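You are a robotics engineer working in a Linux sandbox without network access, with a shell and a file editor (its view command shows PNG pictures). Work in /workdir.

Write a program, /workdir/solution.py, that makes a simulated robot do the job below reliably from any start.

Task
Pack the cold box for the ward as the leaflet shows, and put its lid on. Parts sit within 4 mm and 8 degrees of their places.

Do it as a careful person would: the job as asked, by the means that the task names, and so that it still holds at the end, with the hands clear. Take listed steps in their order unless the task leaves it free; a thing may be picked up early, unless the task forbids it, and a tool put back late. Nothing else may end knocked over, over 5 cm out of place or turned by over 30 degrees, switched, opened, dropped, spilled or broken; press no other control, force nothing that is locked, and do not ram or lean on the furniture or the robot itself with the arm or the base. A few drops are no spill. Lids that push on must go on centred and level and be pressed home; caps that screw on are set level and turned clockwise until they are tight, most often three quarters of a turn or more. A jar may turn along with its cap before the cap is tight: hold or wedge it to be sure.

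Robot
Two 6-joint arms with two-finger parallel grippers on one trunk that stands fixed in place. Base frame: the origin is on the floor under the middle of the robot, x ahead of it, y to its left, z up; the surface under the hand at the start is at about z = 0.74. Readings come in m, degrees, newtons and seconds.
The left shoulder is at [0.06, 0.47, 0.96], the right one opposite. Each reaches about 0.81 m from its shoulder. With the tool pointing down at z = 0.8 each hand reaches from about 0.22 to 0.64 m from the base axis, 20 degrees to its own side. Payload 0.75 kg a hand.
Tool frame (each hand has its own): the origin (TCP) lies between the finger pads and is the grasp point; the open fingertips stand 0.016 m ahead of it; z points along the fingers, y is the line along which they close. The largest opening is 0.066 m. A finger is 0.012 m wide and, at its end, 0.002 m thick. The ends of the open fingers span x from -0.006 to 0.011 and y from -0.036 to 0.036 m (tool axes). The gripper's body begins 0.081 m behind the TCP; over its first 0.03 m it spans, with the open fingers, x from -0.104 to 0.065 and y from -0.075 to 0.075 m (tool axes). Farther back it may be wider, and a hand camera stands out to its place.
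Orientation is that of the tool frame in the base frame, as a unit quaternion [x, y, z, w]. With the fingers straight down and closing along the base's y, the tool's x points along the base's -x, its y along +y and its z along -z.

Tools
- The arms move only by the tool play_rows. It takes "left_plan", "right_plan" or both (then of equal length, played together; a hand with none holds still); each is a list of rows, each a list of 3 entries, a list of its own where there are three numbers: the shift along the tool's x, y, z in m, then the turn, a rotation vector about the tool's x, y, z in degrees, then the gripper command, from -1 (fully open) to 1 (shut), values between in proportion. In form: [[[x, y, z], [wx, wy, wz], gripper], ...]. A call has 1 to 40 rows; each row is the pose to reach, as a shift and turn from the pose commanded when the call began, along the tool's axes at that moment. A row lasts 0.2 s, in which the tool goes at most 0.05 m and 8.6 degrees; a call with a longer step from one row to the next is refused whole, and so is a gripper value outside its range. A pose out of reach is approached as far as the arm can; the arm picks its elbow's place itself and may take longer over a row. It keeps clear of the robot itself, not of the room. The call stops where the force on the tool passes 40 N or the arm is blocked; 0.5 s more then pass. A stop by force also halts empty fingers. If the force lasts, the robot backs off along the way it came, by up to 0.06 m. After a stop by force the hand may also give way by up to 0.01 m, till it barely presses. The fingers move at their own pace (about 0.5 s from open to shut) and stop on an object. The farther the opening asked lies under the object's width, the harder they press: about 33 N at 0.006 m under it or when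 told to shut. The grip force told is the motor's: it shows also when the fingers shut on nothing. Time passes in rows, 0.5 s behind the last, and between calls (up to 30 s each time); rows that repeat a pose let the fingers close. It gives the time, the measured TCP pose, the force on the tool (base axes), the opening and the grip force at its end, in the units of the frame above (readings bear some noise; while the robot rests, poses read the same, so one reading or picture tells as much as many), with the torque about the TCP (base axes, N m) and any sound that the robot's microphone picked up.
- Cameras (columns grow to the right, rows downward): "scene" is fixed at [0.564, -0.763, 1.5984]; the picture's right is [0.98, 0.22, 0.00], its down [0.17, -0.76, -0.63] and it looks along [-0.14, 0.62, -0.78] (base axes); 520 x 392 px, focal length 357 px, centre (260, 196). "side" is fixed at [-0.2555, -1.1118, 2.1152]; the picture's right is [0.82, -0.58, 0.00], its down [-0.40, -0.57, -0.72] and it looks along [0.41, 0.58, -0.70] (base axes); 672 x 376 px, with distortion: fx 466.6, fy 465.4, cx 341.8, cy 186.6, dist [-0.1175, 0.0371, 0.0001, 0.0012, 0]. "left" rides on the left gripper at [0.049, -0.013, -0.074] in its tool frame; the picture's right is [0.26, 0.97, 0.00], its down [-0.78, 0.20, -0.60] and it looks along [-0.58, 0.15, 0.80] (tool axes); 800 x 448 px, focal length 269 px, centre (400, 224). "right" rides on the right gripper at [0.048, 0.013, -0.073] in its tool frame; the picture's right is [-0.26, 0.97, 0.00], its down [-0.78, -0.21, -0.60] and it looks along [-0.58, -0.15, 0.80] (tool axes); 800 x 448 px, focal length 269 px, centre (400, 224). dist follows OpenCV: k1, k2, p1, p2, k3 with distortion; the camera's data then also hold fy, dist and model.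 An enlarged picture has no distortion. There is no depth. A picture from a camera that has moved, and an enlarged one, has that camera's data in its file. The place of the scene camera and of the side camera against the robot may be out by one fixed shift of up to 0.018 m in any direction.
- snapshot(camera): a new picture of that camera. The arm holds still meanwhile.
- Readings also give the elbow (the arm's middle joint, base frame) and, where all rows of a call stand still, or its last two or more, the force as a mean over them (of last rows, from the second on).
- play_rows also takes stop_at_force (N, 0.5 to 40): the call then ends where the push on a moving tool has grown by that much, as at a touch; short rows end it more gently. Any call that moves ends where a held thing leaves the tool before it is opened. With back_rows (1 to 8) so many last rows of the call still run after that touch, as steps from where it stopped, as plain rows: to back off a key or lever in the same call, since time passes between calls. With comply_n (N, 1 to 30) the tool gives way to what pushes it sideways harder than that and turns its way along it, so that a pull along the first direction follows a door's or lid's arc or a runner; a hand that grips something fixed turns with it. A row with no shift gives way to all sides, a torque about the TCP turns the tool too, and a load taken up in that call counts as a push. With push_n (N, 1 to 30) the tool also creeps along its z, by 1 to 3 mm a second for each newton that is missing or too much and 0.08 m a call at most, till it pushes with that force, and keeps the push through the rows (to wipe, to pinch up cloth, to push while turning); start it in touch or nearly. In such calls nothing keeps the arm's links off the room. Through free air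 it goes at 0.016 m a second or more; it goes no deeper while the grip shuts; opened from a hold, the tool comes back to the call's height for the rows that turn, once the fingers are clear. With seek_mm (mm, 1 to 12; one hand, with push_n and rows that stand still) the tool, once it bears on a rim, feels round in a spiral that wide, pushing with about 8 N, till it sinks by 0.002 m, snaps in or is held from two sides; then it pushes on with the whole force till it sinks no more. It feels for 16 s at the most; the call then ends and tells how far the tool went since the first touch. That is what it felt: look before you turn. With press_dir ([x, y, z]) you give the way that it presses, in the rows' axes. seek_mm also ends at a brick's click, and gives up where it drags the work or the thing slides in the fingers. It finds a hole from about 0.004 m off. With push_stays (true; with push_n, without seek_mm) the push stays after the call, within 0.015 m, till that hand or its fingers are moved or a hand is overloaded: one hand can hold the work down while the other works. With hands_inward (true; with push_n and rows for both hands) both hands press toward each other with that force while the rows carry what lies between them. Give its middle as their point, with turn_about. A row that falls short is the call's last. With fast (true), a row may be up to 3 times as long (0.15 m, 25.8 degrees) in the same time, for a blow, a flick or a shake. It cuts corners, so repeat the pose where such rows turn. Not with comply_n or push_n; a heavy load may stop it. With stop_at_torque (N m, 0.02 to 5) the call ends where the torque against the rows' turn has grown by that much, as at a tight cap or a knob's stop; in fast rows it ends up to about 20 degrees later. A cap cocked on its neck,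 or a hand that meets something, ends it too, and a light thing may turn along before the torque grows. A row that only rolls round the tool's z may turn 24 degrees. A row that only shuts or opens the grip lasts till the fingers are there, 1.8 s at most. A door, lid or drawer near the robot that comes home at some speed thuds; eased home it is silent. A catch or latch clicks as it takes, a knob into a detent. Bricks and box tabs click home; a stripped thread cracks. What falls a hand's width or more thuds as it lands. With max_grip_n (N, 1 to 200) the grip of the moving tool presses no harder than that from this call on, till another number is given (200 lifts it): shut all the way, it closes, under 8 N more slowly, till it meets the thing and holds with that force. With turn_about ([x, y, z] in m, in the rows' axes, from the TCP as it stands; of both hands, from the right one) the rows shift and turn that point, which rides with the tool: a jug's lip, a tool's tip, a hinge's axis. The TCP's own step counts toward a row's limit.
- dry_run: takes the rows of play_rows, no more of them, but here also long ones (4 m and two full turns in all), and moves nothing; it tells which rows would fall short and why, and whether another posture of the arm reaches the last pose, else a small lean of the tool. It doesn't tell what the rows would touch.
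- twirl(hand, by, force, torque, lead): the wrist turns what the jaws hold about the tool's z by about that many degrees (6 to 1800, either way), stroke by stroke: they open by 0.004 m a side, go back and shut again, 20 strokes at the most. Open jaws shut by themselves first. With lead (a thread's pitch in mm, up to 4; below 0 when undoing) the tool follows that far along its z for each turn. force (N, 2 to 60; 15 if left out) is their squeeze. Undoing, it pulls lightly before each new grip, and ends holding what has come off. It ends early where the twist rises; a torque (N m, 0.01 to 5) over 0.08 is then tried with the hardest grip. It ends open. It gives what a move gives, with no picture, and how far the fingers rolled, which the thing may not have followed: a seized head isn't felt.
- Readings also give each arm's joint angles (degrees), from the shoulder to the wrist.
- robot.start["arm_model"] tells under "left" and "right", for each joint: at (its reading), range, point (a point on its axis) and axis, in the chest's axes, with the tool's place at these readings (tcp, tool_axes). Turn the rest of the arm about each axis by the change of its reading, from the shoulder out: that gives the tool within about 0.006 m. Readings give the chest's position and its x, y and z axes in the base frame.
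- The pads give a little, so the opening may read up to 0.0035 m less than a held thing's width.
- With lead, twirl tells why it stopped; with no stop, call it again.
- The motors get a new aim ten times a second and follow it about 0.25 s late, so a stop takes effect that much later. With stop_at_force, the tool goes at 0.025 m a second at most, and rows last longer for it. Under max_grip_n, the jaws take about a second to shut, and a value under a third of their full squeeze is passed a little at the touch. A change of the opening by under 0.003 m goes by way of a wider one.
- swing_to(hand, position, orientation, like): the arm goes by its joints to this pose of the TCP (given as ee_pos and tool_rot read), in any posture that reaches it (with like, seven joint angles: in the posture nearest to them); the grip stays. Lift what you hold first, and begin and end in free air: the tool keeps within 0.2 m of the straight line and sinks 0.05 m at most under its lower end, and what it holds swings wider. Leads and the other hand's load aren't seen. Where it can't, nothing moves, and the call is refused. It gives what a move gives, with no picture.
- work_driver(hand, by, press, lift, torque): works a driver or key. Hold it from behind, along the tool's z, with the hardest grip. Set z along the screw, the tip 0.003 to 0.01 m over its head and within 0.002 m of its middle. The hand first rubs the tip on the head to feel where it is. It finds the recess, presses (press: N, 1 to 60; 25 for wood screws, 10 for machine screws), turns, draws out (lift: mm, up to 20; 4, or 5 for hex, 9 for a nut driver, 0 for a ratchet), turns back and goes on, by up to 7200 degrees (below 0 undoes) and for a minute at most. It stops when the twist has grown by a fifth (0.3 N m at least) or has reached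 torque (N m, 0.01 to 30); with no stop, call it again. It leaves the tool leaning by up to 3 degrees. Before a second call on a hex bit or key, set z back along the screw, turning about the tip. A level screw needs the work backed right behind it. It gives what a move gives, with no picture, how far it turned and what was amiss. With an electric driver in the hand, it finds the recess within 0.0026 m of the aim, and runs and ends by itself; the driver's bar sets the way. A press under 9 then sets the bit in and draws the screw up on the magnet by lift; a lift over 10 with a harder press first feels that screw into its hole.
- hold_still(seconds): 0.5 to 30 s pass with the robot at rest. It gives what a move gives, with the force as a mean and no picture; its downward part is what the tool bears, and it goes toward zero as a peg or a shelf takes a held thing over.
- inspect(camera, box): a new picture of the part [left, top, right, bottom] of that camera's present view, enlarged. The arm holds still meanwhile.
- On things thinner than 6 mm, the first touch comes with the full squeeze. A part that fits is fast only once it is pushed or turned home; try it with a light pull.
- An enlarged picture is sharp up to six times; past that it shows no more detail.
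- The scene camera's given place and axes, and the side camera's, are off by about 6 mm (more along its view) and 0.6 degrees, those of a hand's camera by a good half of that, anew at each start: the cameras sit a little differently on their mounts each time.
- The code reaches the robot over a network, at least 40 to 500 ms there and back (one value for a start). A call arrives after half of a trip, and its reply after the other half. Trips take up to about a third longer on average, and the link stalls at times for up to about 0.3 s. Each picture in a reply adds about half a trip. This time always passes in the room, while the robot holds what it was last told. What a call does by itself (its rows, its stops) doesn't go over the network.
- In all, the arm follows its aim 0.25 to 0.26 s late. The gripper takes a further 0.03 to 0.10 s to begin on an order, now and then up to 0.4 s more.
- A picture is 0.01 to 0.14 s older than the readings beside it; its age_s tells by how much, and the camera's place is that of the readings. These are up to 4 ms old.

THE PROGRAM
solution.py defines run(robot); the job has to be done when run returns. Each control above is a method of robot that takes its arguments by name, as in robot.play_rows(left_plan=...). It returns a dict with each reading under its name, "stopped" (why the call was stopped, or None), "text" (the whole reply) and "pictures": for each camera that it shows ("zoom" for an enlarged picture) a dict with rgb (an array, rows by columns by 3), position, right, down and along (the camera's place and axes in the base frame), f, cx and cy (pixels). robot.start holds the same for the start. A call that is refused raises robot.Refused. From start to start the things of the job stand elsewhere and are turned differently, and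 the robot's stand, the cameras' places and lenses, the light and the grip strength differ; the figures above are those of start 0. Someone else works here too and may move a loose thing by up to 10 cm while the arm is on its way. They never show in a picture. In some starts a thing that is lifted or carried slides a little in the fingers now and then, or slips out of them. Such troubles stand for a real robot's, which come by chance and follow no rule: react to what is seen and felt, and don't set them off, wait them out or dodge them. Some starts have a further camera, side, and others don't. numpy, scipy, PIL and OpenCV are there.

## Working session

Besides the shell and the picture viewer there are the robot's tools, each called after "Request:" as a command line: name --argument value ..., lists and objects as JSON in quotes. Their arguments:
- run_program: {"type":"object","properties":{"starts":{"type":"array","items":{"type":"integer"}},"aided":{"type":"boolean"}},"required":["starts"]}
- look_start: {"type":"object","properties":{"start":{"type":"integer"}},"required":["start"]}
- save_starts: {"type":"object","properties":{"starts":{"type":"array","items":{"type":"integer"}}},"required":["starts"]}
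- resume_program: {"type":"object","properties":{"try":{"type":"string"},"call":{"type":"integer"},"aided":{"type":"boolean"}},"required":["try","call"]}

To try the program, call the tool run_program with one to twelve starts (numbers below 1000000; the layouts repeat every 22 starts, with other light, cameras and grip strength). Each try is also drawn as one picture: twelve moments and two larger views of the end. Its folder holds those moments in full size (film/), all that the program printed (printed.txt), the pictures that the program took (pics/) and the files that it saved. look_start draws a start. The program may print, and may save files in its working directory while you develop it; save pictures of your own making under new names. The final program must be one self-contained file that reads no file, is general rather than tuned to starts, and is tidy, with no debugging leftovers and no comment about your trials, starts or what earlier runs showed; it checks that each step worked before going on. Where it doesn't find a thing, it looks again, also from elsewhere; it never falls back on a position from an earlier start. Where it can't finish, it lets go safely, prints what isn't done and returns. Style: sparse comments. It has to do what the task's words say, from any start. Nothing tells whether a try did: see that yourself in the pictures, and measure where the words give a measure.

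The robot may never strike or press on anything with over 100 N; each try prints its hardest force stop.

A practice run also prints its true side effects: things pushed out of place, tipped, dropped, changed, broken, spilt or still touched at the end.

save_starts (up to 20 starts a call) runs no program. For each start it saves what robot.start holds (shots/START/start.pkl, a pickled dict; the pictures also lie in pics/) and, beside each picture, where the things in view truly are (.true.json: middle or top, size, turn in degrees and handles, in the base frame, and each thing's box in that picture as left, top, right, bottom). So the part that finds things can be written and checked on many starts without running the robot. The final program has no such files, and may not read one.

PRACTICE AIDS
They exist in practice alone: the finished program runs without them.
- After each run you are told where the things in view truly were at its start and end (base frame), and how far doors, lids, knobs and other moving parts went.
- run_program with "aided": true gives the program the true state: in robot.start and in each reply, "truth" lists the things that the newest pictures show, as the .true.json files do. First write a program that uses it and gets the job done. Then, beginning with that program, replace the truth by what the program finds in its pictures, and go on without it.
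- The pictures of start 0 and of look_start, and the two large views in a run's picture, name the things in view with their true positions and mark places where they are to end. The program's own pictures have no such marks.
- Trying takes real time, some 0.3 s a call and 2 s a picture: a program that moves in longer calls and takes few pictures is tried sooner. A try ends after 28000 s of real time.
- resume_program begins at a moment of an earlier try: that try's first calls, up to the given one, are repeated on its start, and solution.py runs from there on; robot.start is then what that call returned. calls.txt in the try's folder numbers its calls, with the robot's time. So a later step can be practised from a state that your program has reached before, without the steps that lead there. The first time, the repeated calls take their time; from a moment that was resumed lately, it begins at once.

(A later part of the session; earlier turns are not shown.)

```bash
cd /workdir && cat src/c_parts.py src/d_arm.py
```

```text
# ---------------------------------------------------------------- the hand and the parts

DOWN = rot("y", 180)
PAD_X = 0.003
TIPS = corners((-0.002, 0, 0.015), (0.009, 0, 0.015))[[0, -1]]
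BODY = [corners((-0.033, -0.077, -0.102), (0.033, 0.077, -0.074)),
        corners((0.03, -0.036, -0.115), (0.067, 0.036, -0.066)),
        corners((-0.104, -0.026, -0.138), (-0.033, 0.026, -0.092)),
        corners((-0.036, -0.036, -0.24), (0.036, 0.036, -0.1))]
BODY_POINTS = np.vstack([lattice(C, n) for C, n in zip(BODY, [(4, 9, 2), (3, 4, 3), (4, 3, 3), (3, 3, 5)])])
HAND_BALLS = [(0, 0, -0.01), (0, 0, -0.15), (0.045, 0, -0.09), (-0.078, 0, -0.115)] + [(0, y, z) for y in (-0.05, 0, 0.05) for z in (-0.05, -0.09)]
WEDGE = np.array([p for x0, x1 in ((-0.021, -0.001), (0.018, 0.0086)) for y0, y1 in ((0.003, -0.0008), (0.0235, 0.0006))
                  for p in ((x0, y0, -0.037), (x1, y1, 0.0145))])
KNUCKLE = corners((-0.027, 0.003, -0.078), (0.022, 0.0265, -0.036))
LUMP = np.array([(0.018 + x, y, z - 0.049) for x, z, _ in ring(0.0115, 0, 8) for y in (0.004, 0.0265)])
FINGER_POINTS = np.vstack([lattice(WEDGE, (4, 2, 9)), lattice(KNUCKLE, (4, 3, 3)), LUMP])


def both_fingers(P, opening):
    return [(P + [0, opening / 2, 0]) * [1, side, 1] for side in (1, -1)]


HAND_CORNERS = np.vstack(BODY[:3] + both_fingers(TIPS, 0.066))


def finger_solids(opening):
    return [planes(P) for C in (WEDGE, KNUCKLE, LUMP) for P in both_fingers(C, opening)]


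def hand_points(opening):
    return np.vstack(both_fingers(FINGER_POINTS, opening) + [BODY_POINTS])


def fingertips(opening):
    edges = [Edge(P, "black", keep=lambda P: P[:, 2] > -0.012) for P in both_fingers(np.array(
        [(x, y, 0.014) for x in (-0.00095, 0.0086) for y in (-0.00075, 0.00045)]
        + [(-0.0124, 0.0022, -0.02), (0.0141, 0.0022, -0.02), (-0.015, 0.0161, -0.02), (0.0151, 0.0161, -0.02)]), opening)]
    return Shape(edges, [], (0, 0, 0))


class Kind(Shape):
    """A part's looks and bulk, and how it is held. Its frame has the origin in the middle of its foot."""

    def __init__(self, name, count, edges, slabs, markers, paint, turns, spots, lowest, pitches, lying=None):
        self.slabs = np.array([s + (0.0,) * (7 - len(s)) for s in slabs])
        outlines = [prism(*s, n=3) for s in self.slabs]
        self.points = np.unique(np.vstack(outlines).round(4), axis=0)
        self.foot = self.points[self.points[:, 2] == 0]
        self.height, self.radius = self.points[:, 2].max(), norm(self.points[:, :2], axis=1).max()
        self.skin = np.vstack([lattice(corners(P.min(0), P.max(0)), 2 + (np.ptp(P, axis=0) / 0.02).astype(int)) for P in outlines])
        super().__init__(edges, [planes(P) for P in outlines], (0, 0, 0.7 * self.height))
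        self.name, self.count, self.markers, self.paint, self.turns = name, count, markers.split(), paint, turns
        self.rests = [np.eye(4)] + ([] if lying is None else [lying @ pose((0, 0, -self.height / 2))])
        self.widths = np.array([width for _, width in spots])
        self.pitches, self.round = np.asarray(pitches, float), len(spots) > 16
        G = np.array([T for T, _ in spots])[:, None] @ DOWN @ rot("y", -self.pitches) @ pose((-PAD_X, 0, -0.005))
        self.grasps = raised(G, np.maximum(lowest - xf(G, TIPS)[..., 2].min(-1), 0) - 0.02 * (np.abs(self.pitches) > 110))
        usable = [[distance(xf(g, hand_points(w + 0.012)), self.slabs).min() > 0.001 for g in row]
                  for row, w in zip(self.grasps, self.widths)]
        self.effort = np.where(usable, (G[..., 2, 1] / 0.09) ** 2, np.inf)

    def levelled(self, T):
        """The nearest pose in which the part rests on level ground."""
        up = T[2, :3]
        down = unit(up * [1, 1, 0]) if self.turns > 2 and abs(up[2]) < 0.7 else np.sign(up) * (np.abs(up) == np.abs(up).max())
        return turned(T, self.centre, down, UP)

    def squared(self, hold, point):
        """A pose in the hand after the pads have centred the part at this point of it."""
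        across = hold[1, :3]
        hold = turned(hold, point, unit(across * [1, 1, 0] if self.round else np.rint(across * [1, 1, 0])), np.array([0.0, 1, 0]))
        return shifted(hold, xf(hold, point) * [0, -1, 0])


def around(z, width, step):
    return [(at(0, 0, z, a), width) for a in range(0, 360, step)]


def outward(n=40):
    return ring(1.0, 0.0, n)


TILTS, ALL_TILTS = np.arange(-52.5, 53, 7.5), np.arange(-135, 136, 7.5)
RIM, FLOOR, RIBS, FOAM, SOCKET, PLUG = 0.1, 0.016, 0.068, 0.0298, 0.022, 0.008
HOLES, SLOT = [(0.03, 0.03), (-0.03, 0.03), (-0.03, -0.03)], (0.03, -0.03)
SHELL = prism(0.106, 0.076, 0, RIM, 0.014)
PACK_BODY = filleted(0.0098, 0.057, 0, 0.0566, 0.005, 0.0046)
LOGGER_BODY = filleted(0.015, 0.006, 0, 0.06, 0.0029, 0.0022)
FOAM_BODY = prism(0.0625, 0.0585, 0, FOAM, 0.0078)
POST = np.vstack([drum(0.0079, FOAM, 0.0705), ring(0.0064, 0.072)])
PACK_CAP = np.vstack([drum(0.0084, 0.0566, 0.0715), ring(0.0074, 0.0725)])
VIAL_CAP = np.vstack([drum(0.011, 0.055, 0.0573), ring(0.0103, 0.058)])
HANDLE = np.vstack([prism(0.0358, 0.0083, 0.0435, 0.0455), prism(0.0353, 0.0078, 0.045, 0.046),
                    prism(0.0342, 0.0065, 0.0222, 0.04)])

BOX = Kind(
    "cold box", 1,
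    [Edge(SHELL, "blue"), Edge(rounded(0.0921, 0.0622, 0.0002, RIM)[::-1], "blue", "grey", UP)],
    [(0.008, 0.062, 0, RIM, 0, x, 0) for x in (-0.098, 0.098)] + [(0.092, 0.008, 0, RIM, 0, 0, y) for y in (-0.068, 0.068)]
    + [(0.008, 0.008, 0, RIM, 0.008, x, y) for x in (-0.096, 0.096) for y in (-0.066, 0.066)] + [(0.09, 0.06, 0, FLOOR)],
    "blue", [(SHELL, 1), (rounded(0.092, 0.062, 0.001, RIM), 0)], 2,
    [(at(x, y, 0.086, a), 0.016) for x in (-0.04, 0, 0.04) for y in (-0.068, 0.068) for a in (0, 180)]
    + [(at(x, 0, 0.086, a), 0.016) for x in (-0.098, 0.098) for a in (90, 270)], 0.076, np.arange(-30, 31, 7.5))
PACK = Kind(
    "cool pack", 2,
    [Edge(PACK_BODY, "glossy cyan", keep=lambda P: P[:, 2] > 0.045, glossy=True),
     Edge(PACK_BODY, "glossy cyan", keep=lambda P: P[:, 2] <= 0.045, glossy=True, extra=True),
     Edge(PACK_CAP, "grey", "glossy cyan|board", extra=True)]
    + [Edge(PACK_CAP, "grey", "grey", shade=s, extra=True) for s in (1, -1)],
    [(0.0099, 0.057, 0, 0.0566, 0.005), (0.0084, 0.0084, 0.0566, 0.074, 0.0084)],
    "cyan", [(PACK_BODY, 1), (PACK_CAP, 0)], 2, around(0.066, 0.0168, 15), 0.0585, np.arange(-90, 91, 7.5),
    pose((0, 0, 0.01)) @ rot("y", 90))
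INSERT = Kind(
    "vial insert", 1,
    [Edge(FOAM_BODY, "foam"), Edge(POST, "white", "foam"), Edge(rounded(0.01924, 0.0086, 0.0024, 0.03, *SLOT), "yellow", None, UP, line=True)]
    + [Edge(ring(0.016, FOAM, 40, *xy), "foam", "foam", UP, shade=-1) for xy in HOLES],
    [(0.0625, 0.0585, 0, FOAM, 0.0078), (0.0079, 0.0079, FOAM, 0.072, 0.0079)],
    "dark foam", [(FOAM_BODY, 1), (POST, 0), (rounded(0.02, 0.012, 0.002, FOAM, 0.03, -0.034), 0)], 1,
    around(0.057, 0.0158, 15), 0.04, TILTS)
VIAL = Kind(
    "vial", 3,
    [Edge(VIAL_CAP, "orange"), Edge(ring(0.0151, 0.0262), "orange", "grey", outward(), extra=True),
     Edge(ring(0.0151, 0.0363)[::-1], "orange", "grey", outward()[::-1], extra=True)],
    [(0.015, 0.015, 0, 0.042, 0.015), (0.0103, 0.0103, 0.042, 0.058, 0.0103)],
    "orange", [(drum(0.015, 0, 0.026), 0), (drum(0.015, 0.026, 0.036), 1), (drum(0.015, 0.036, 0.042), 0), (VIAL_CAP, 1)], 24,
    around(0.036, 0.03, 15), SOCKET + 0.003, ALL_TILTS, pose((0, 0, 0.015)) @ rot("y", 90))
LOGGER = Kind(
    "logger", 1, [Edge(LOGGER_BODY, "yellow")], [(0.015, 0.006, 0, 0.06, 0.0029)], "yellow", [(LOGGER_BODY, 1)], 2,
    [(at(0, 0, 0.046, a), 0.03 if a % 180 else 0.012) for a in range(0, 360, 90)], SOCKET + 0.008, ALL_TILTS,
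    pose((0, 0, 0.006)) @ rot("x", -90))
LID = Kind(
    "lid", 1,
    [Edge(rounded(0.106, 0.076, 0.014, 0.0222), "white", None, UP, shade=1), Edge(HANDLE, "blue"),
     Edge(prism(0.106, 0.076, 0.0085, 0.0222, 0.014), "grey", "board|blue", extra=True)],
    [(0.106, 0.076, PLUG, 0.0222, 0.014), (0.0342, 0.0065, 0.0222, 0.046), (0.088, 0.058, 0, PLUG)],
    "blue", [(HANDLE, 1)], 2, [(T @ rot("x", a), w) for T, w in around(0.035, 0.014, 180) for a in (0, -7, 7, -14, 14)], 0.026, np.arange(-37.5, 38, 7.5))
KINDS = [BOX, LID, INSERT, PACK, VIAL, LOGGER]


class Part:
    def __init__(self, kind, T):
        self.kind, self.T = kind, T
        self.seat = self.in_box = self.seen = None
        self.misses, self.redone = np.zeros(kind.effort.shape), 0

    @property
    def centre(self):
        return xf(self.T, (0, 0, self.kind.height / 2))

    def solids(self, grow=0.0):
        return moved(self.T, self.kind.solids, grow)


# ---------------------------------------------------------------- finding parts

def in_work_area(P):
    return (P[..., 0] > 0.2) & (P[..., 0] < 0.8) & (np.abs(P[..., 1]) < 0.8)


def open_pixels(view, z, others):
    """Where the picture shows the work area at this height with nothing known in front of it."""
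    w, h = view.size // 5
    uv = (np.stack(np.meshgrid(np.arange(w), np.arange(h)), -1).reshape(-1, 2) + 0.5) * view.size / (w, h) - 0.5
    P = view.on_plane(uv, z)
    ok = in_work_area(P)
    ok[ok] = ~hidden(view.eye, P[ok], view.blockers + list(others))
    return cv2.resize(ok.reshape(h, w).astype(np.float32), tuple(view.size), interpolation=cv2.INTER_LINEAR) > 0.9


def match(view, kind, signed, poses):
    """Slides each pose till its painted silhouette covers the kind's colour; gives (score, pose), best first."""
    uv = np.vstack([view.project(xf(T, P)) for T in poses[::2] for P, _ in kind.paint])
    middle, half = (uv.min(0) + uv.max(0)) / 2, min(np.ptp(uv, axis=0).max() / 2, 500)
    k = min(1.0, 20 / half)
    n, slide = int(2 * half * k) + 10, int(0.7 * half * k) + 2
    origin = middle * k - n / 2
    small = cv2.resize(signed, None, fx=k, fy=k, interpolation=cv2.INTER_AREA)
    shift = np.c_[np.eye(2), slide - origin - (k - 1) / 2]
    window = cv2.warpAffine(small, shift, (n + 2 * slide,) * 2)
    out = []
    for T in poses:
        paint = np.zeros((n, n), np.uint8)
        for P, value in kind.paint[::1 if xf(inv(T), view.eye)[2] > 0.03 else -1]:
            outline = np.clip(view.project(xf(T, P)) * k - origin, -500, 500)
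            cv2.fillConvexPoly(paint, cv2.convexHull((outline * 16).astype(np.int32)), value, shift=4)
        template = 2.0 * paint.astype(np.float32) - cv2.dilate(paint, np.ones((7, 7)))
        scores = cv2.matchTemplate(window, template, cv2.TM_CCORR) / max(np.abs(template).sum(), 1)
        _, score, _, place = cv2.minMaxLoc(scores)
        c = xf(T, kind.centre)
        out.append((score, shifted(T, view.on_plane(view.project(c) + (np.array(place) - slide) / k, c[2]) - c)))
    return sorted(out, key=lambda x: -x[0])


def blobs(view, kind, others, z):
    """Patches of a kind's colour that are about its size: where they are, and a map that is positive on them."""
    free = open_pixels(view, z - 0.01, others)
    size = np.prod(np.sort(np.ptp(next(P for P, value in kind.paint if value), axis=0))[1:])
    for marker in kind.markers:
        signed = (2 * view.colour(marker) - 1) * free
        mask = cv2.morphologyEx((signed > 0).astype(np.uint8), cv2.MORPH_CLOSE, np.ones((3, 3)))
        _, _, stats, centres = cv2.connectedComponentsWithStats(mask)
        for i in 1 + np.argsort(-stats[1:, 4])[:10]:
            p = view.on_plane(centres[i], z)
            if stats[i, 4] >= 25 and 0.08 < stats[i, 4] * (view.depth(p) / view.f) ** 2 / size < 6:
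                yield p, signed


def spot(view, kind, others=(), level=TABLE + 0.003, tilt=2.5):
    """Fits of the parts of one kind that a picture shows, apart from the solids known."""
    info, found = spread(0.02, 0.002 * tilt, tilt, 10), []
    for p, signed in blobs(view, kind, others, level + kind.height / 2):
        if any(norm(xf(F.T, kind.centre) - p) < kind.radius + 0.02 for F in found):
            continue
        for _ in range(3 if kind is BOX else 1):
            poses = [at(p[0], p[1], level, yaw) @ rest for rest in kind.rests
                     for yaw in range(0, 360 // (kind.turns if rest is kind.rests[0] else 1), 15)]
            guesses = match(view, kind, signed, poses)
            p = guesses[0][1][:3, 3]
        tried, fits = [], []
        for score, T in guesses:
            if score > max(0.25, guesses[0][0] - 0.2) and len(tried) < 4 and all(gap(T, U)[1] > 40 for U in tried):
                tried.append(T)
                fits.append(fit([view], kind, T, info, others, 0.003 + 0.15 * kind.radius))
        fits = [F for F in fits if F.good(0.55, 8 + kind.radius * view.f / view.depth(p) / 3)]
        if fits:
            found.append(max(fits, key=lambda F: F.merit))
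    return found


# ---------------------------------------------------------------- the arms

UPPER, FOREARM, HAND = np.array([0.06, 0.0, 0.3]), 0.3, 0.1998
BEND = np.degrees(np.arctan2(UPPER[0], UPPER[2]))
JOINTS = "zyyzyz"
LONGEST = 0.602
PLATE = (0.157, 0.82)

# What may differ between the read and the true arm: joint zeros, give under load, and the hand's seat.
DOUBTS = np.array([0.7, 1.0, 1.0, 3.0, 3.0, 3.0] + [1.0, 1.0, 1.5, 1.5] + [0.004] * 3 + [0.008] * 3)

# How far a held part may have slid and swung, where the search for it begins, and the trust in what it finds.
LOAD_DOUBTS = [(0.0008, 0.5, 0.004, [0], 1.0), (0.002, 1.5, 0.007, [0], 0.9), (0.008, 10, 0.014, [0, -12, 12, -27, 27], 0.7)]


class Stuck(Exception):
    pass


class Slipped(Exception):
    pass


def links(shoulder, q):
    """Frames behind each joint, and the tool's."""
    T, out = pose(shoulder), []
    for i, step in enumerate([(0, 0, 0), UPPER, (0, 0, 0), (0, 0, FOREARM), (0, 0, 0), (0, 0, HAND)]):
        T = T @ rot(JOINTS[i], q[..., i])
        out.append(T)
        T = T @ pose(step)
    return out + [T]


def joints(shoulder, T):
    """Joint angles for tool poses, drawn in where they lie too far out, and how far that is."""
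    w = T[..., :3, 3] - HAND * T[..., :3, 2] - shoulder
    r, z, a = np.hypot(w[..., 0], w[..., 1]), w[..., 2], norm(UPPER)
    short = np.maximum(r - np.sqrt(np.maximum(LONGEST ** 2 - z * z, 0.01)), 0)
    r = r - short
    e = np.arccos(np.clip((r * r + z * z - a * a - FOREARM ** 2) / (2 * a * FOREARM), -1, 1))
    lean = np.arctan2(r, z) - np.arctan2(FOREARM * np.sin(e), a + FOREARM * np.cos(e))
    turn, lean, e = np.degrees([np.arctan2(w[..., 1], w[..., 0]), lean, e])
    M = rot("y", -lean - e) @ rot("z", -turn) @ T
    wrist = np.degrees([np.arctan2(M[..., 1, 2], M[..., 0, 2]), np.arccos(np.clip(M[..., 2, 2], -1, 1)),
                        np.arctan2(M[..., 2, 1], -M[..., 2, 0])])
    return np.stack([turn, lean - BEND, e + BEND, *wrist], -1), short


def strain(q, short):
    """How awkward postures are; infinite where they will not do."""
    elbow, roll, pitch, spin = q[..., 2], np.abs(q[..., 3]), q[..., 4], np.abs(q[..., 5])
    cost = ((np.maximum(55 - elbow, 0) / 18) ** 2 + (np.maximum(42 - pitch, 0) / 14) ** 2 + (roll / 70) ** 2
            + (spin / 200) ** 2 + (np.maximum(spin - 145, 0) / 15) ** 2 + (np.maximum(pitch - 105, 0) / 10) ** 2)
    fine = (short == 0) & (elbow < 141) & (pitch > 14) & (pitch < 120) & (roll < 130) & (spin < 166) & (np.abs(q[..., 0]) < 115)
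    return np.where(fine, cost, np.inf)


def off_plate(T):
    """How far the hand keeps from the front and top of the robot's own base plate."""
    return norm(np.maximum(xf(T, HAND_CORNERS)[..., ::2] - PLATE, 0), axis=-1).min(-1)


def loads(q):
    """Gravity's lever on shoulder, elbow, forearm and wrist, about 1 at the most."""
    s1, s2 = np.sin(np.radians(q[..., 1] + BEND)), np.sin(np.radians(q[..., 1] + q[..., 2]))
    c2, (_, _, _, s3, s4, _), (_, _, _, c3, c4, _) = (np.cos(np.radians(q[..., 1] + q[..., 2])),
                                                     np.moveaxis(np.sin(np.radians(q)), -1, 0), np.moveaxis(np.cos(np.radians(q)), -1, 0))
    out = s2 * c4 + c2 * c3 * s4
    return np.stack([0.62 * s1 + 0.42 * s2 + 0.07 * out, 0.9 * s2 + 0.15 * out, -s2 * s3 * s4, s2 * c3 * c4 + c2 * s4], -1)


def ease(n):
    t = np.arange(1, n + 1) / n
    return t * t * (3 - 2 * t)


class Arm:
    def __init__(self, robot, side):
        start = robot.start
        self.robot, self.side, self.sign = robot, side, 1 if side == "left" else -1
        self.shoulder = np.add(start["chest position"], start["arm_model"][side]["point"][1])
        self.errors = np.zeros(len(DOUBTS))
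        self.held = self.hold = self.hold_seen = self.pinch = None
        self.read(start)
        self.aperture = self.opening
        self.given_mount = inv(self.nominal(self.q)) @ camera_pose(start["pictures"][side])
        self.mount = self.given_mount
        self.lens = View(start["pictures"][side])
        self.home = self.solve(self.station(0.34, 0.5, 1.02, -90, -10))[0]
        self.play = np.zeros(6)
        self.aim = self.nominal(self.order(self.q, self.play))

    def nominal(self, q):
        return links(self.shoulder, q)[-1]

    def station(self, x, y, z, yaw, pitch):
        """A tool pose given for the left arm, mirrored for the right."""
        return at(x, y * self.sign, z, yaw * self.sign) @ DOWN @ rot("y", -pitch)

    def body(self, q=None):
        """Centres of balls of about 0.03 m that fill the forearm and the hand."""
        frames = links(self.shoulder, self.q if q is None else q)
        forearm = [(0, 0, z) for z in np.arange(0, FOREARM + 0.01, 0.05)]
        return np.concatenate([xf(frames[2], forearm), xf(frames[-1], HAND_BALLS)], -2)

    def read(self, reply):
        T = pose(reply[self.side + "_ee_pos"], Rotation.from_quat(reply[self.side + "_tool_rot"]).as_matrix())
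        self.settle(T)
        self.opening = reply[self.side + "_grip_width"]

    def settle(self, T):
        q, short = joints(self.shoulder, T)
        self.q, self.overreach = q, T[:3, 3] - self.nominal(q)[:3, 3]

    def flex(self, q):
        out = self.errors[:6] + 0 * q
        out[..., 1:5] += self.errors[6:10] * loads(q)
        return out

    @property
    def seat(self):
        return pose(self.errors[10:13], expm(self.errors[13:16]))

    def true(self, q):
        return self.nominal(q + self.flex(q)) @ self.seat

    @property
    def tool(self):
        return shifted(self.true(self.q), self.overreach)

    def solve(self, T):
        """Joint readings at which the tool truly has these poses, and by how much they are out of reach."""
        bent, short = joints(self.shoulder, T @ inv(self.seat))
        return bent - self.flex(bent - self.flex(bent)), short

    def strain(self, T):
        room = off_plate(T)
        return np.where(room < 0.032, np.inf, strain(*self.solve(T)) + (np.maximum(0.055 - room, 0) / 0.015) ** 2)

    def friction(self, q):
        """Sag and dead band of each joint, in degrees."""
        load = loads(q)[..., :1]
        return load * [0, 1.45, 0, 0, 0, 0] + [0, 0, 0.45, 0, 0, 0], load * [0, 0.95, 0, 0, 0, 0] + [0.3, 0, 0.5, 0.18, 0.15, 0.22]

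    def order(self, q, play):
        sag, band = self.friction(q)
        return q - sag + band * play

    def send(self, poses, **options):
        D = inv(self.aim) @ np.array(poses)
        turns = Rotation.from_matrix(D[:, :3, :3]).as_rotvec(degrees=True)
        grip = float(np.clip(1 - self.aperture / 0.033, -1, 1))
        rows = [[d[:3, 3].tolist(), w.tolist(), grip] for d, w in zip(D, turns)]
        reply = self.robot.play_rows(**{self.side + "_plan": rows}, **options)
        self.read(reply)
        self.aim = poses[-1]
        if reply["stopped"] or options:
            self.forget_aim()
        if self.held is not None and self.aperture == 0 and self.opening < 0.005:
            raise Slipped
        return reply

    def forget_aim(self):
        self.play = np.zeros(6)
        self.aim = self.nominal(self.order(self.q, self.play))

    def follow(self, path, touching=False):
        """Goes through these joint readings, leading each joint by its dead band. False if stopped on the way."""
        before, last, play, poses = self.q, self.q, self.play, [self.aim]
        for q in path:
            play = np.clip(play + (q - last) / 0.08, -1, 1)
            T, last, A = self.nominal(self.order(q, play)), q, poses[-1]
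            n = int(max(np.divide(gap(A, T), (0.048, 8.3)))) + 1
            poses += [blend(A, T, (k + 1) / n) for k in range(n)]
        poses = poses[1:]
        while poses:
            n = next((k for k, T in enumerate(poses[:40]) if gap(T, self.aim)[1] > 170), 40)
            if self.send(poses[:n])["stopped"]:
                return False
            poses = poses[n:]
        self.play = play
        if not touching:
            sag, band = self.friction(self.q)
            left = np.clip((self.order(last, play) - self.q + sag) / band, -1, 1)
            self.play = np.where(((self.q - before) * play > 0.3) & (np.abs(play) == 1), play, left)
            self.aim = self.nominal(self.order(self.q, self.play))
        return True

    def line(self, goal, step=0.012, touching=False, lead=1.0):
        """A straight line of the true tool, at about this many m a row; all but the height is done after a share lead of it."""
        start = self.tool
        t = ease(int(max(np.divide(gap(start, goal), (step, 250 * step)))) + 2)
        poses = np.array([blend(start, goal, min(s / lead, 1)) for s in t])
        poses[:, 2, 3] = start[2, 3] + t * (goal[2, 3] - start[2, 3])
        return self.trace(poses, touching)

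    def trace(self, poses, touching=False):
        return self.follow(np.unwrap(np.vstack([self.q, self.solve(poses)[0]]), period=360, axis=0)[1:], touching)

    def relax(self):
        """Takes the command back to where the arm has come to rest, so that it no longer presses."""
        A, B = self.aim, self.nominal(self.order(self.q, 0))
        n = int(max(np.divide(gap(A, B), (0.01, 4)))) + 1
        self.send([blend(A, B, t) for t in ease(n)])
        self.forget_aim()

    def press(self, force, seconds, **options):
        down = inv(self.nominal(self.q))[:3, :3] @ -UP
        return self.send([self.aim] * int(5 * seconds), push_n=force, press_dir=down.tolist(), **options)

    def reach(self, goal, within=0.001, step=0.012, tries=3, point=(0, 0, 0)):
        """Like line, with corrections till a point on the tool is where it should be."""
        for _ in range(tries):
            if not self.line(goal, step):
                return False
            if norm((xf(self.tool, point) - xf(goal, point)) * [1, 1, 0.5]) < within:
                break
        return True

    def swing(self, stations):
        """Goes by the joints through these postures."""
        Q = np.vstack([self.q, stations])
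        fine = np.vstack([a + np.linspace(0, 1, 12, endpoint=False)[:, None] * (b - a) for a, b in zip(Q, Q[1:])] + [Q[-1]])
        T = self.nominal(fine)
        steps = [max(np.divide(gap(A, B), (0.042, 7.6))) for A, B in zip(T, T[1:])]
        run = np.concatenate([[0], np.cumsum(np.maximum(steps, np.abs(np.diff(fine, axis=0)).max(1) / 12) + 1e-9)])
        n = int(run[-1]) + 4
        speed = np.cumsum(np.minimum(np.minimum(np.arange(1, n + 1) / 2, (np.arange(n, 0, -1) / 4) ** 1.5), 1))
        return self.follow(np.stack([np.interp(speed / speed[-1] * run[-1], run, x) for x in fine.T], 1))

    def grip(self, aperture):
        self.aperture = float(np.clip(aperture, 0, 0.066))
        self.send([self.aim] * 3)

    def solids(self, grow=0.0):
        return moved(self.tool, finger_solids(self.opening) + [planes(C) for C in BODY], grow)

    def picture(self):
        pic = self.robot.snapshot(camera=self.side)["pictures"][self.side]
        self.settle(camera_pose(pic) @ inv(self.given_mount))
        view = View(pic, self.tool @ self.mount)
        view.arm, view.q, view.opening = self, self.q, self.opening
        self.place(view)
        return view

    def would_see(self, q, points, solids):
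        self.lens.q, self.lens.opening = q, self.opening
        self.place(self.lens)
        load = [] if self.held is None else moved(self.true(q) @ self.hold, self.held.kind.solids, 0.004)
        return self.lens.sees(points, solids + load)

    def place(self, view):
        """Sets a picture's pose by the present calibration."""
        T = self.true(view.q)
        view.T, view.blockers = T @ self.mount, moved(T, finger_solids(view.opening), 0.002)

    def see_load(self, view, others):
        """Measures how the held part sits in the hand; False if the picture does not show it there."""
        kind, tool = self.held.kind, self.true(view.q)
        T = tool @ self.hold
        pinch, axes = xf(T, self.pinch), np.array([np.cross(tool[:3, 1], T[:3, 2]), tool[:3, 1], T[:3, 2]])
        lever = np.kron(np.eye(2), axes)
        lever[:3, 3:] = np.cross(pinch - xf(T, kind.centre), axes)
        best, most = None, 0
        for slide, swing, doubt, starts, trust in LOAD_DOUBTS[not self.hold_seen:]:
            doubts = [slide, 0.0006, slide, *np.radians([0.8, swing, 2 * swing if kind.round else 0.8])]
            info = lever.T @ np.diag(1 / np.square(doubts)) @ lever
            for angle in starts:
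                swung = pose(pinch, expm(np.radians(angle) * axes[1])) @ pose(-pinch) @ T
                F = fit([view], kind, swung, info, others, doubt)
                pierced = distance(xf(inv(F.T) @ tool, hand_points(view.opening + 0.004)), kind.slabs).min() < -0.003
                if best is None or trust * F.merit > most and not pierced:
                    best, most = F, trust * F.merit
            if best.share > 0.8 or best.total < 20:
                break
        if DEBUG: DEBUG("load", self, view, best)
        if best.good(0.6, 15):
            self.hold, self.hold_seen = inv(tool) @ best.T, True
        return best.good(0.6, 15) or best.total < 20

    def find_fingers(self, views):
        """Corrects the camera's mount by where its pictures show the fingertips."""
        seen = [View({"rgb": v.rgb, "f": v.f, "cx": v.c[0] + 0.5, "cy": v.c[1] + 0.5}, self.given_mount) for v in views]
        F = fit(seen, fingertips(views[0].opening), np.eye(4), spread(0.003, 0.003, 0.2, 0.2), doubt=0.006)
        if F.good(0.5, 40):
            self.mount = inv(F.T) @ self.given_mount


class Calibration:
    """Learns the arms' errors from pictures of the box, which stands level on the table."""

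    def __init__(self, arms):
        self.arms, self.places, self.sightings = arms, [], []
        self.box_moved()

    def box_moved(self):
        self.fresh = True

    @property
    def box(self):
        x, y, yaw = self.places[-1]
        return at(x, y, TABLE, np.degrees(yaw))

    def add(self, view, F):
        if self.fresh:
            self.places.append(np.array([*F.T[:2, 3], np.radians(yaw_of(F.T))]))
            self.fresh = False
        k = len(self.places) - 1
        if any(s[0] is view.arm and s[2] == k and np.abs(s[1] - view.q).max() < 7 for s in self.sightings):
            return
        lever = np.eye(6)
        lever[:3, 3:] = np.cross(np.eye(3), view.eye - xf(F.T, BOX.centre)).T
        doubt = lever @ np.linalg.inv(F.info + spread(1, 1, 90, 90)) @ lever.T + np.linalg.inv(spread(0.0012, 0.0012, 0.3, 0.3))
        turn = 180 * (abs(wrap(yaw_of(F.T) - np.degrees(self.places[k][2]))) > 90)
        self.sightings.append((view.arm, view.q, k, rot("z", turn) @ inv(F.T) @ view.T, np.linalg.inv(np.linalg.cholesky(doubt))))
        self.solve()

    def solve(self):
        m = len(DOUBTS)
        weights = np.concatenate([1 / DOUBTS ** 2] * 2 + [np.full(3 * len(self.places), 1e-3)])
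        for step in range(4):
            H = np.diag(weights)
            g = -weights * np.concatenate([a.errors for a in self.arms] + [np.zeros(3 * len(self.places))])
            for arm, q, k, camera, whiten in self.sightings:
                frames = np.array(links(arm.shoulder, q + arm.flex(q)))
                tool, (x, y, yaw) = frames[-1] @ arm.seat, self.places[k]
                model, seen = tool @ arm.mount, at(x, y, TABLE, np.degrees(yaw)) @ camera
                p, R = model[:3, 3], tool[:3, :3].T
                axes = np.array([T[:3, "xyz".index(a)] for T, a in zip(frames, JOINTS)])
                own = np.radians(np.hstack([np.cross(axes, p - frames[:6, :3, 3]), axes]))
                own = np.vstack([own, own[1:5] * loads(q)[:, None], np.hstack([R, 0 * R]), np.hstack([np.cross(R, p - tool[:3, 3]), R])])
                J, i = np.zeros((6, len(H))), m * self.arms.index(arm)
                J[:, i:i + m] = own.T
                J[:, 2 * m + 3 * k:2 * m + 3 * k + 3] = -np.array([[1, 0, 0, 0, 0, 0], [0, 1, 0, 0, 0, 0], [y - p[1], p[0] - x, 0, 0, 0, 1]]).T
                J, r = whiten @ J, whiten @ np.concatenate([seen[:3, 3] - p, logm(seen[:3, :3] @ model[:3, :3].T)])
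                w = 1 / (1 + r @ r / 20) if step else 1.0
                H, g = H + w * J.T @ J, g + w * J.T @ r
            d = np.linalg.solve(H, g)
            for i, arm in enumerate(self.arms):
                arm.errors = arm.errors + d[m * i:m * i + m]
            self.places = list(np.array(self.places) + d[2 * m:].reshape(-1, 3))
```

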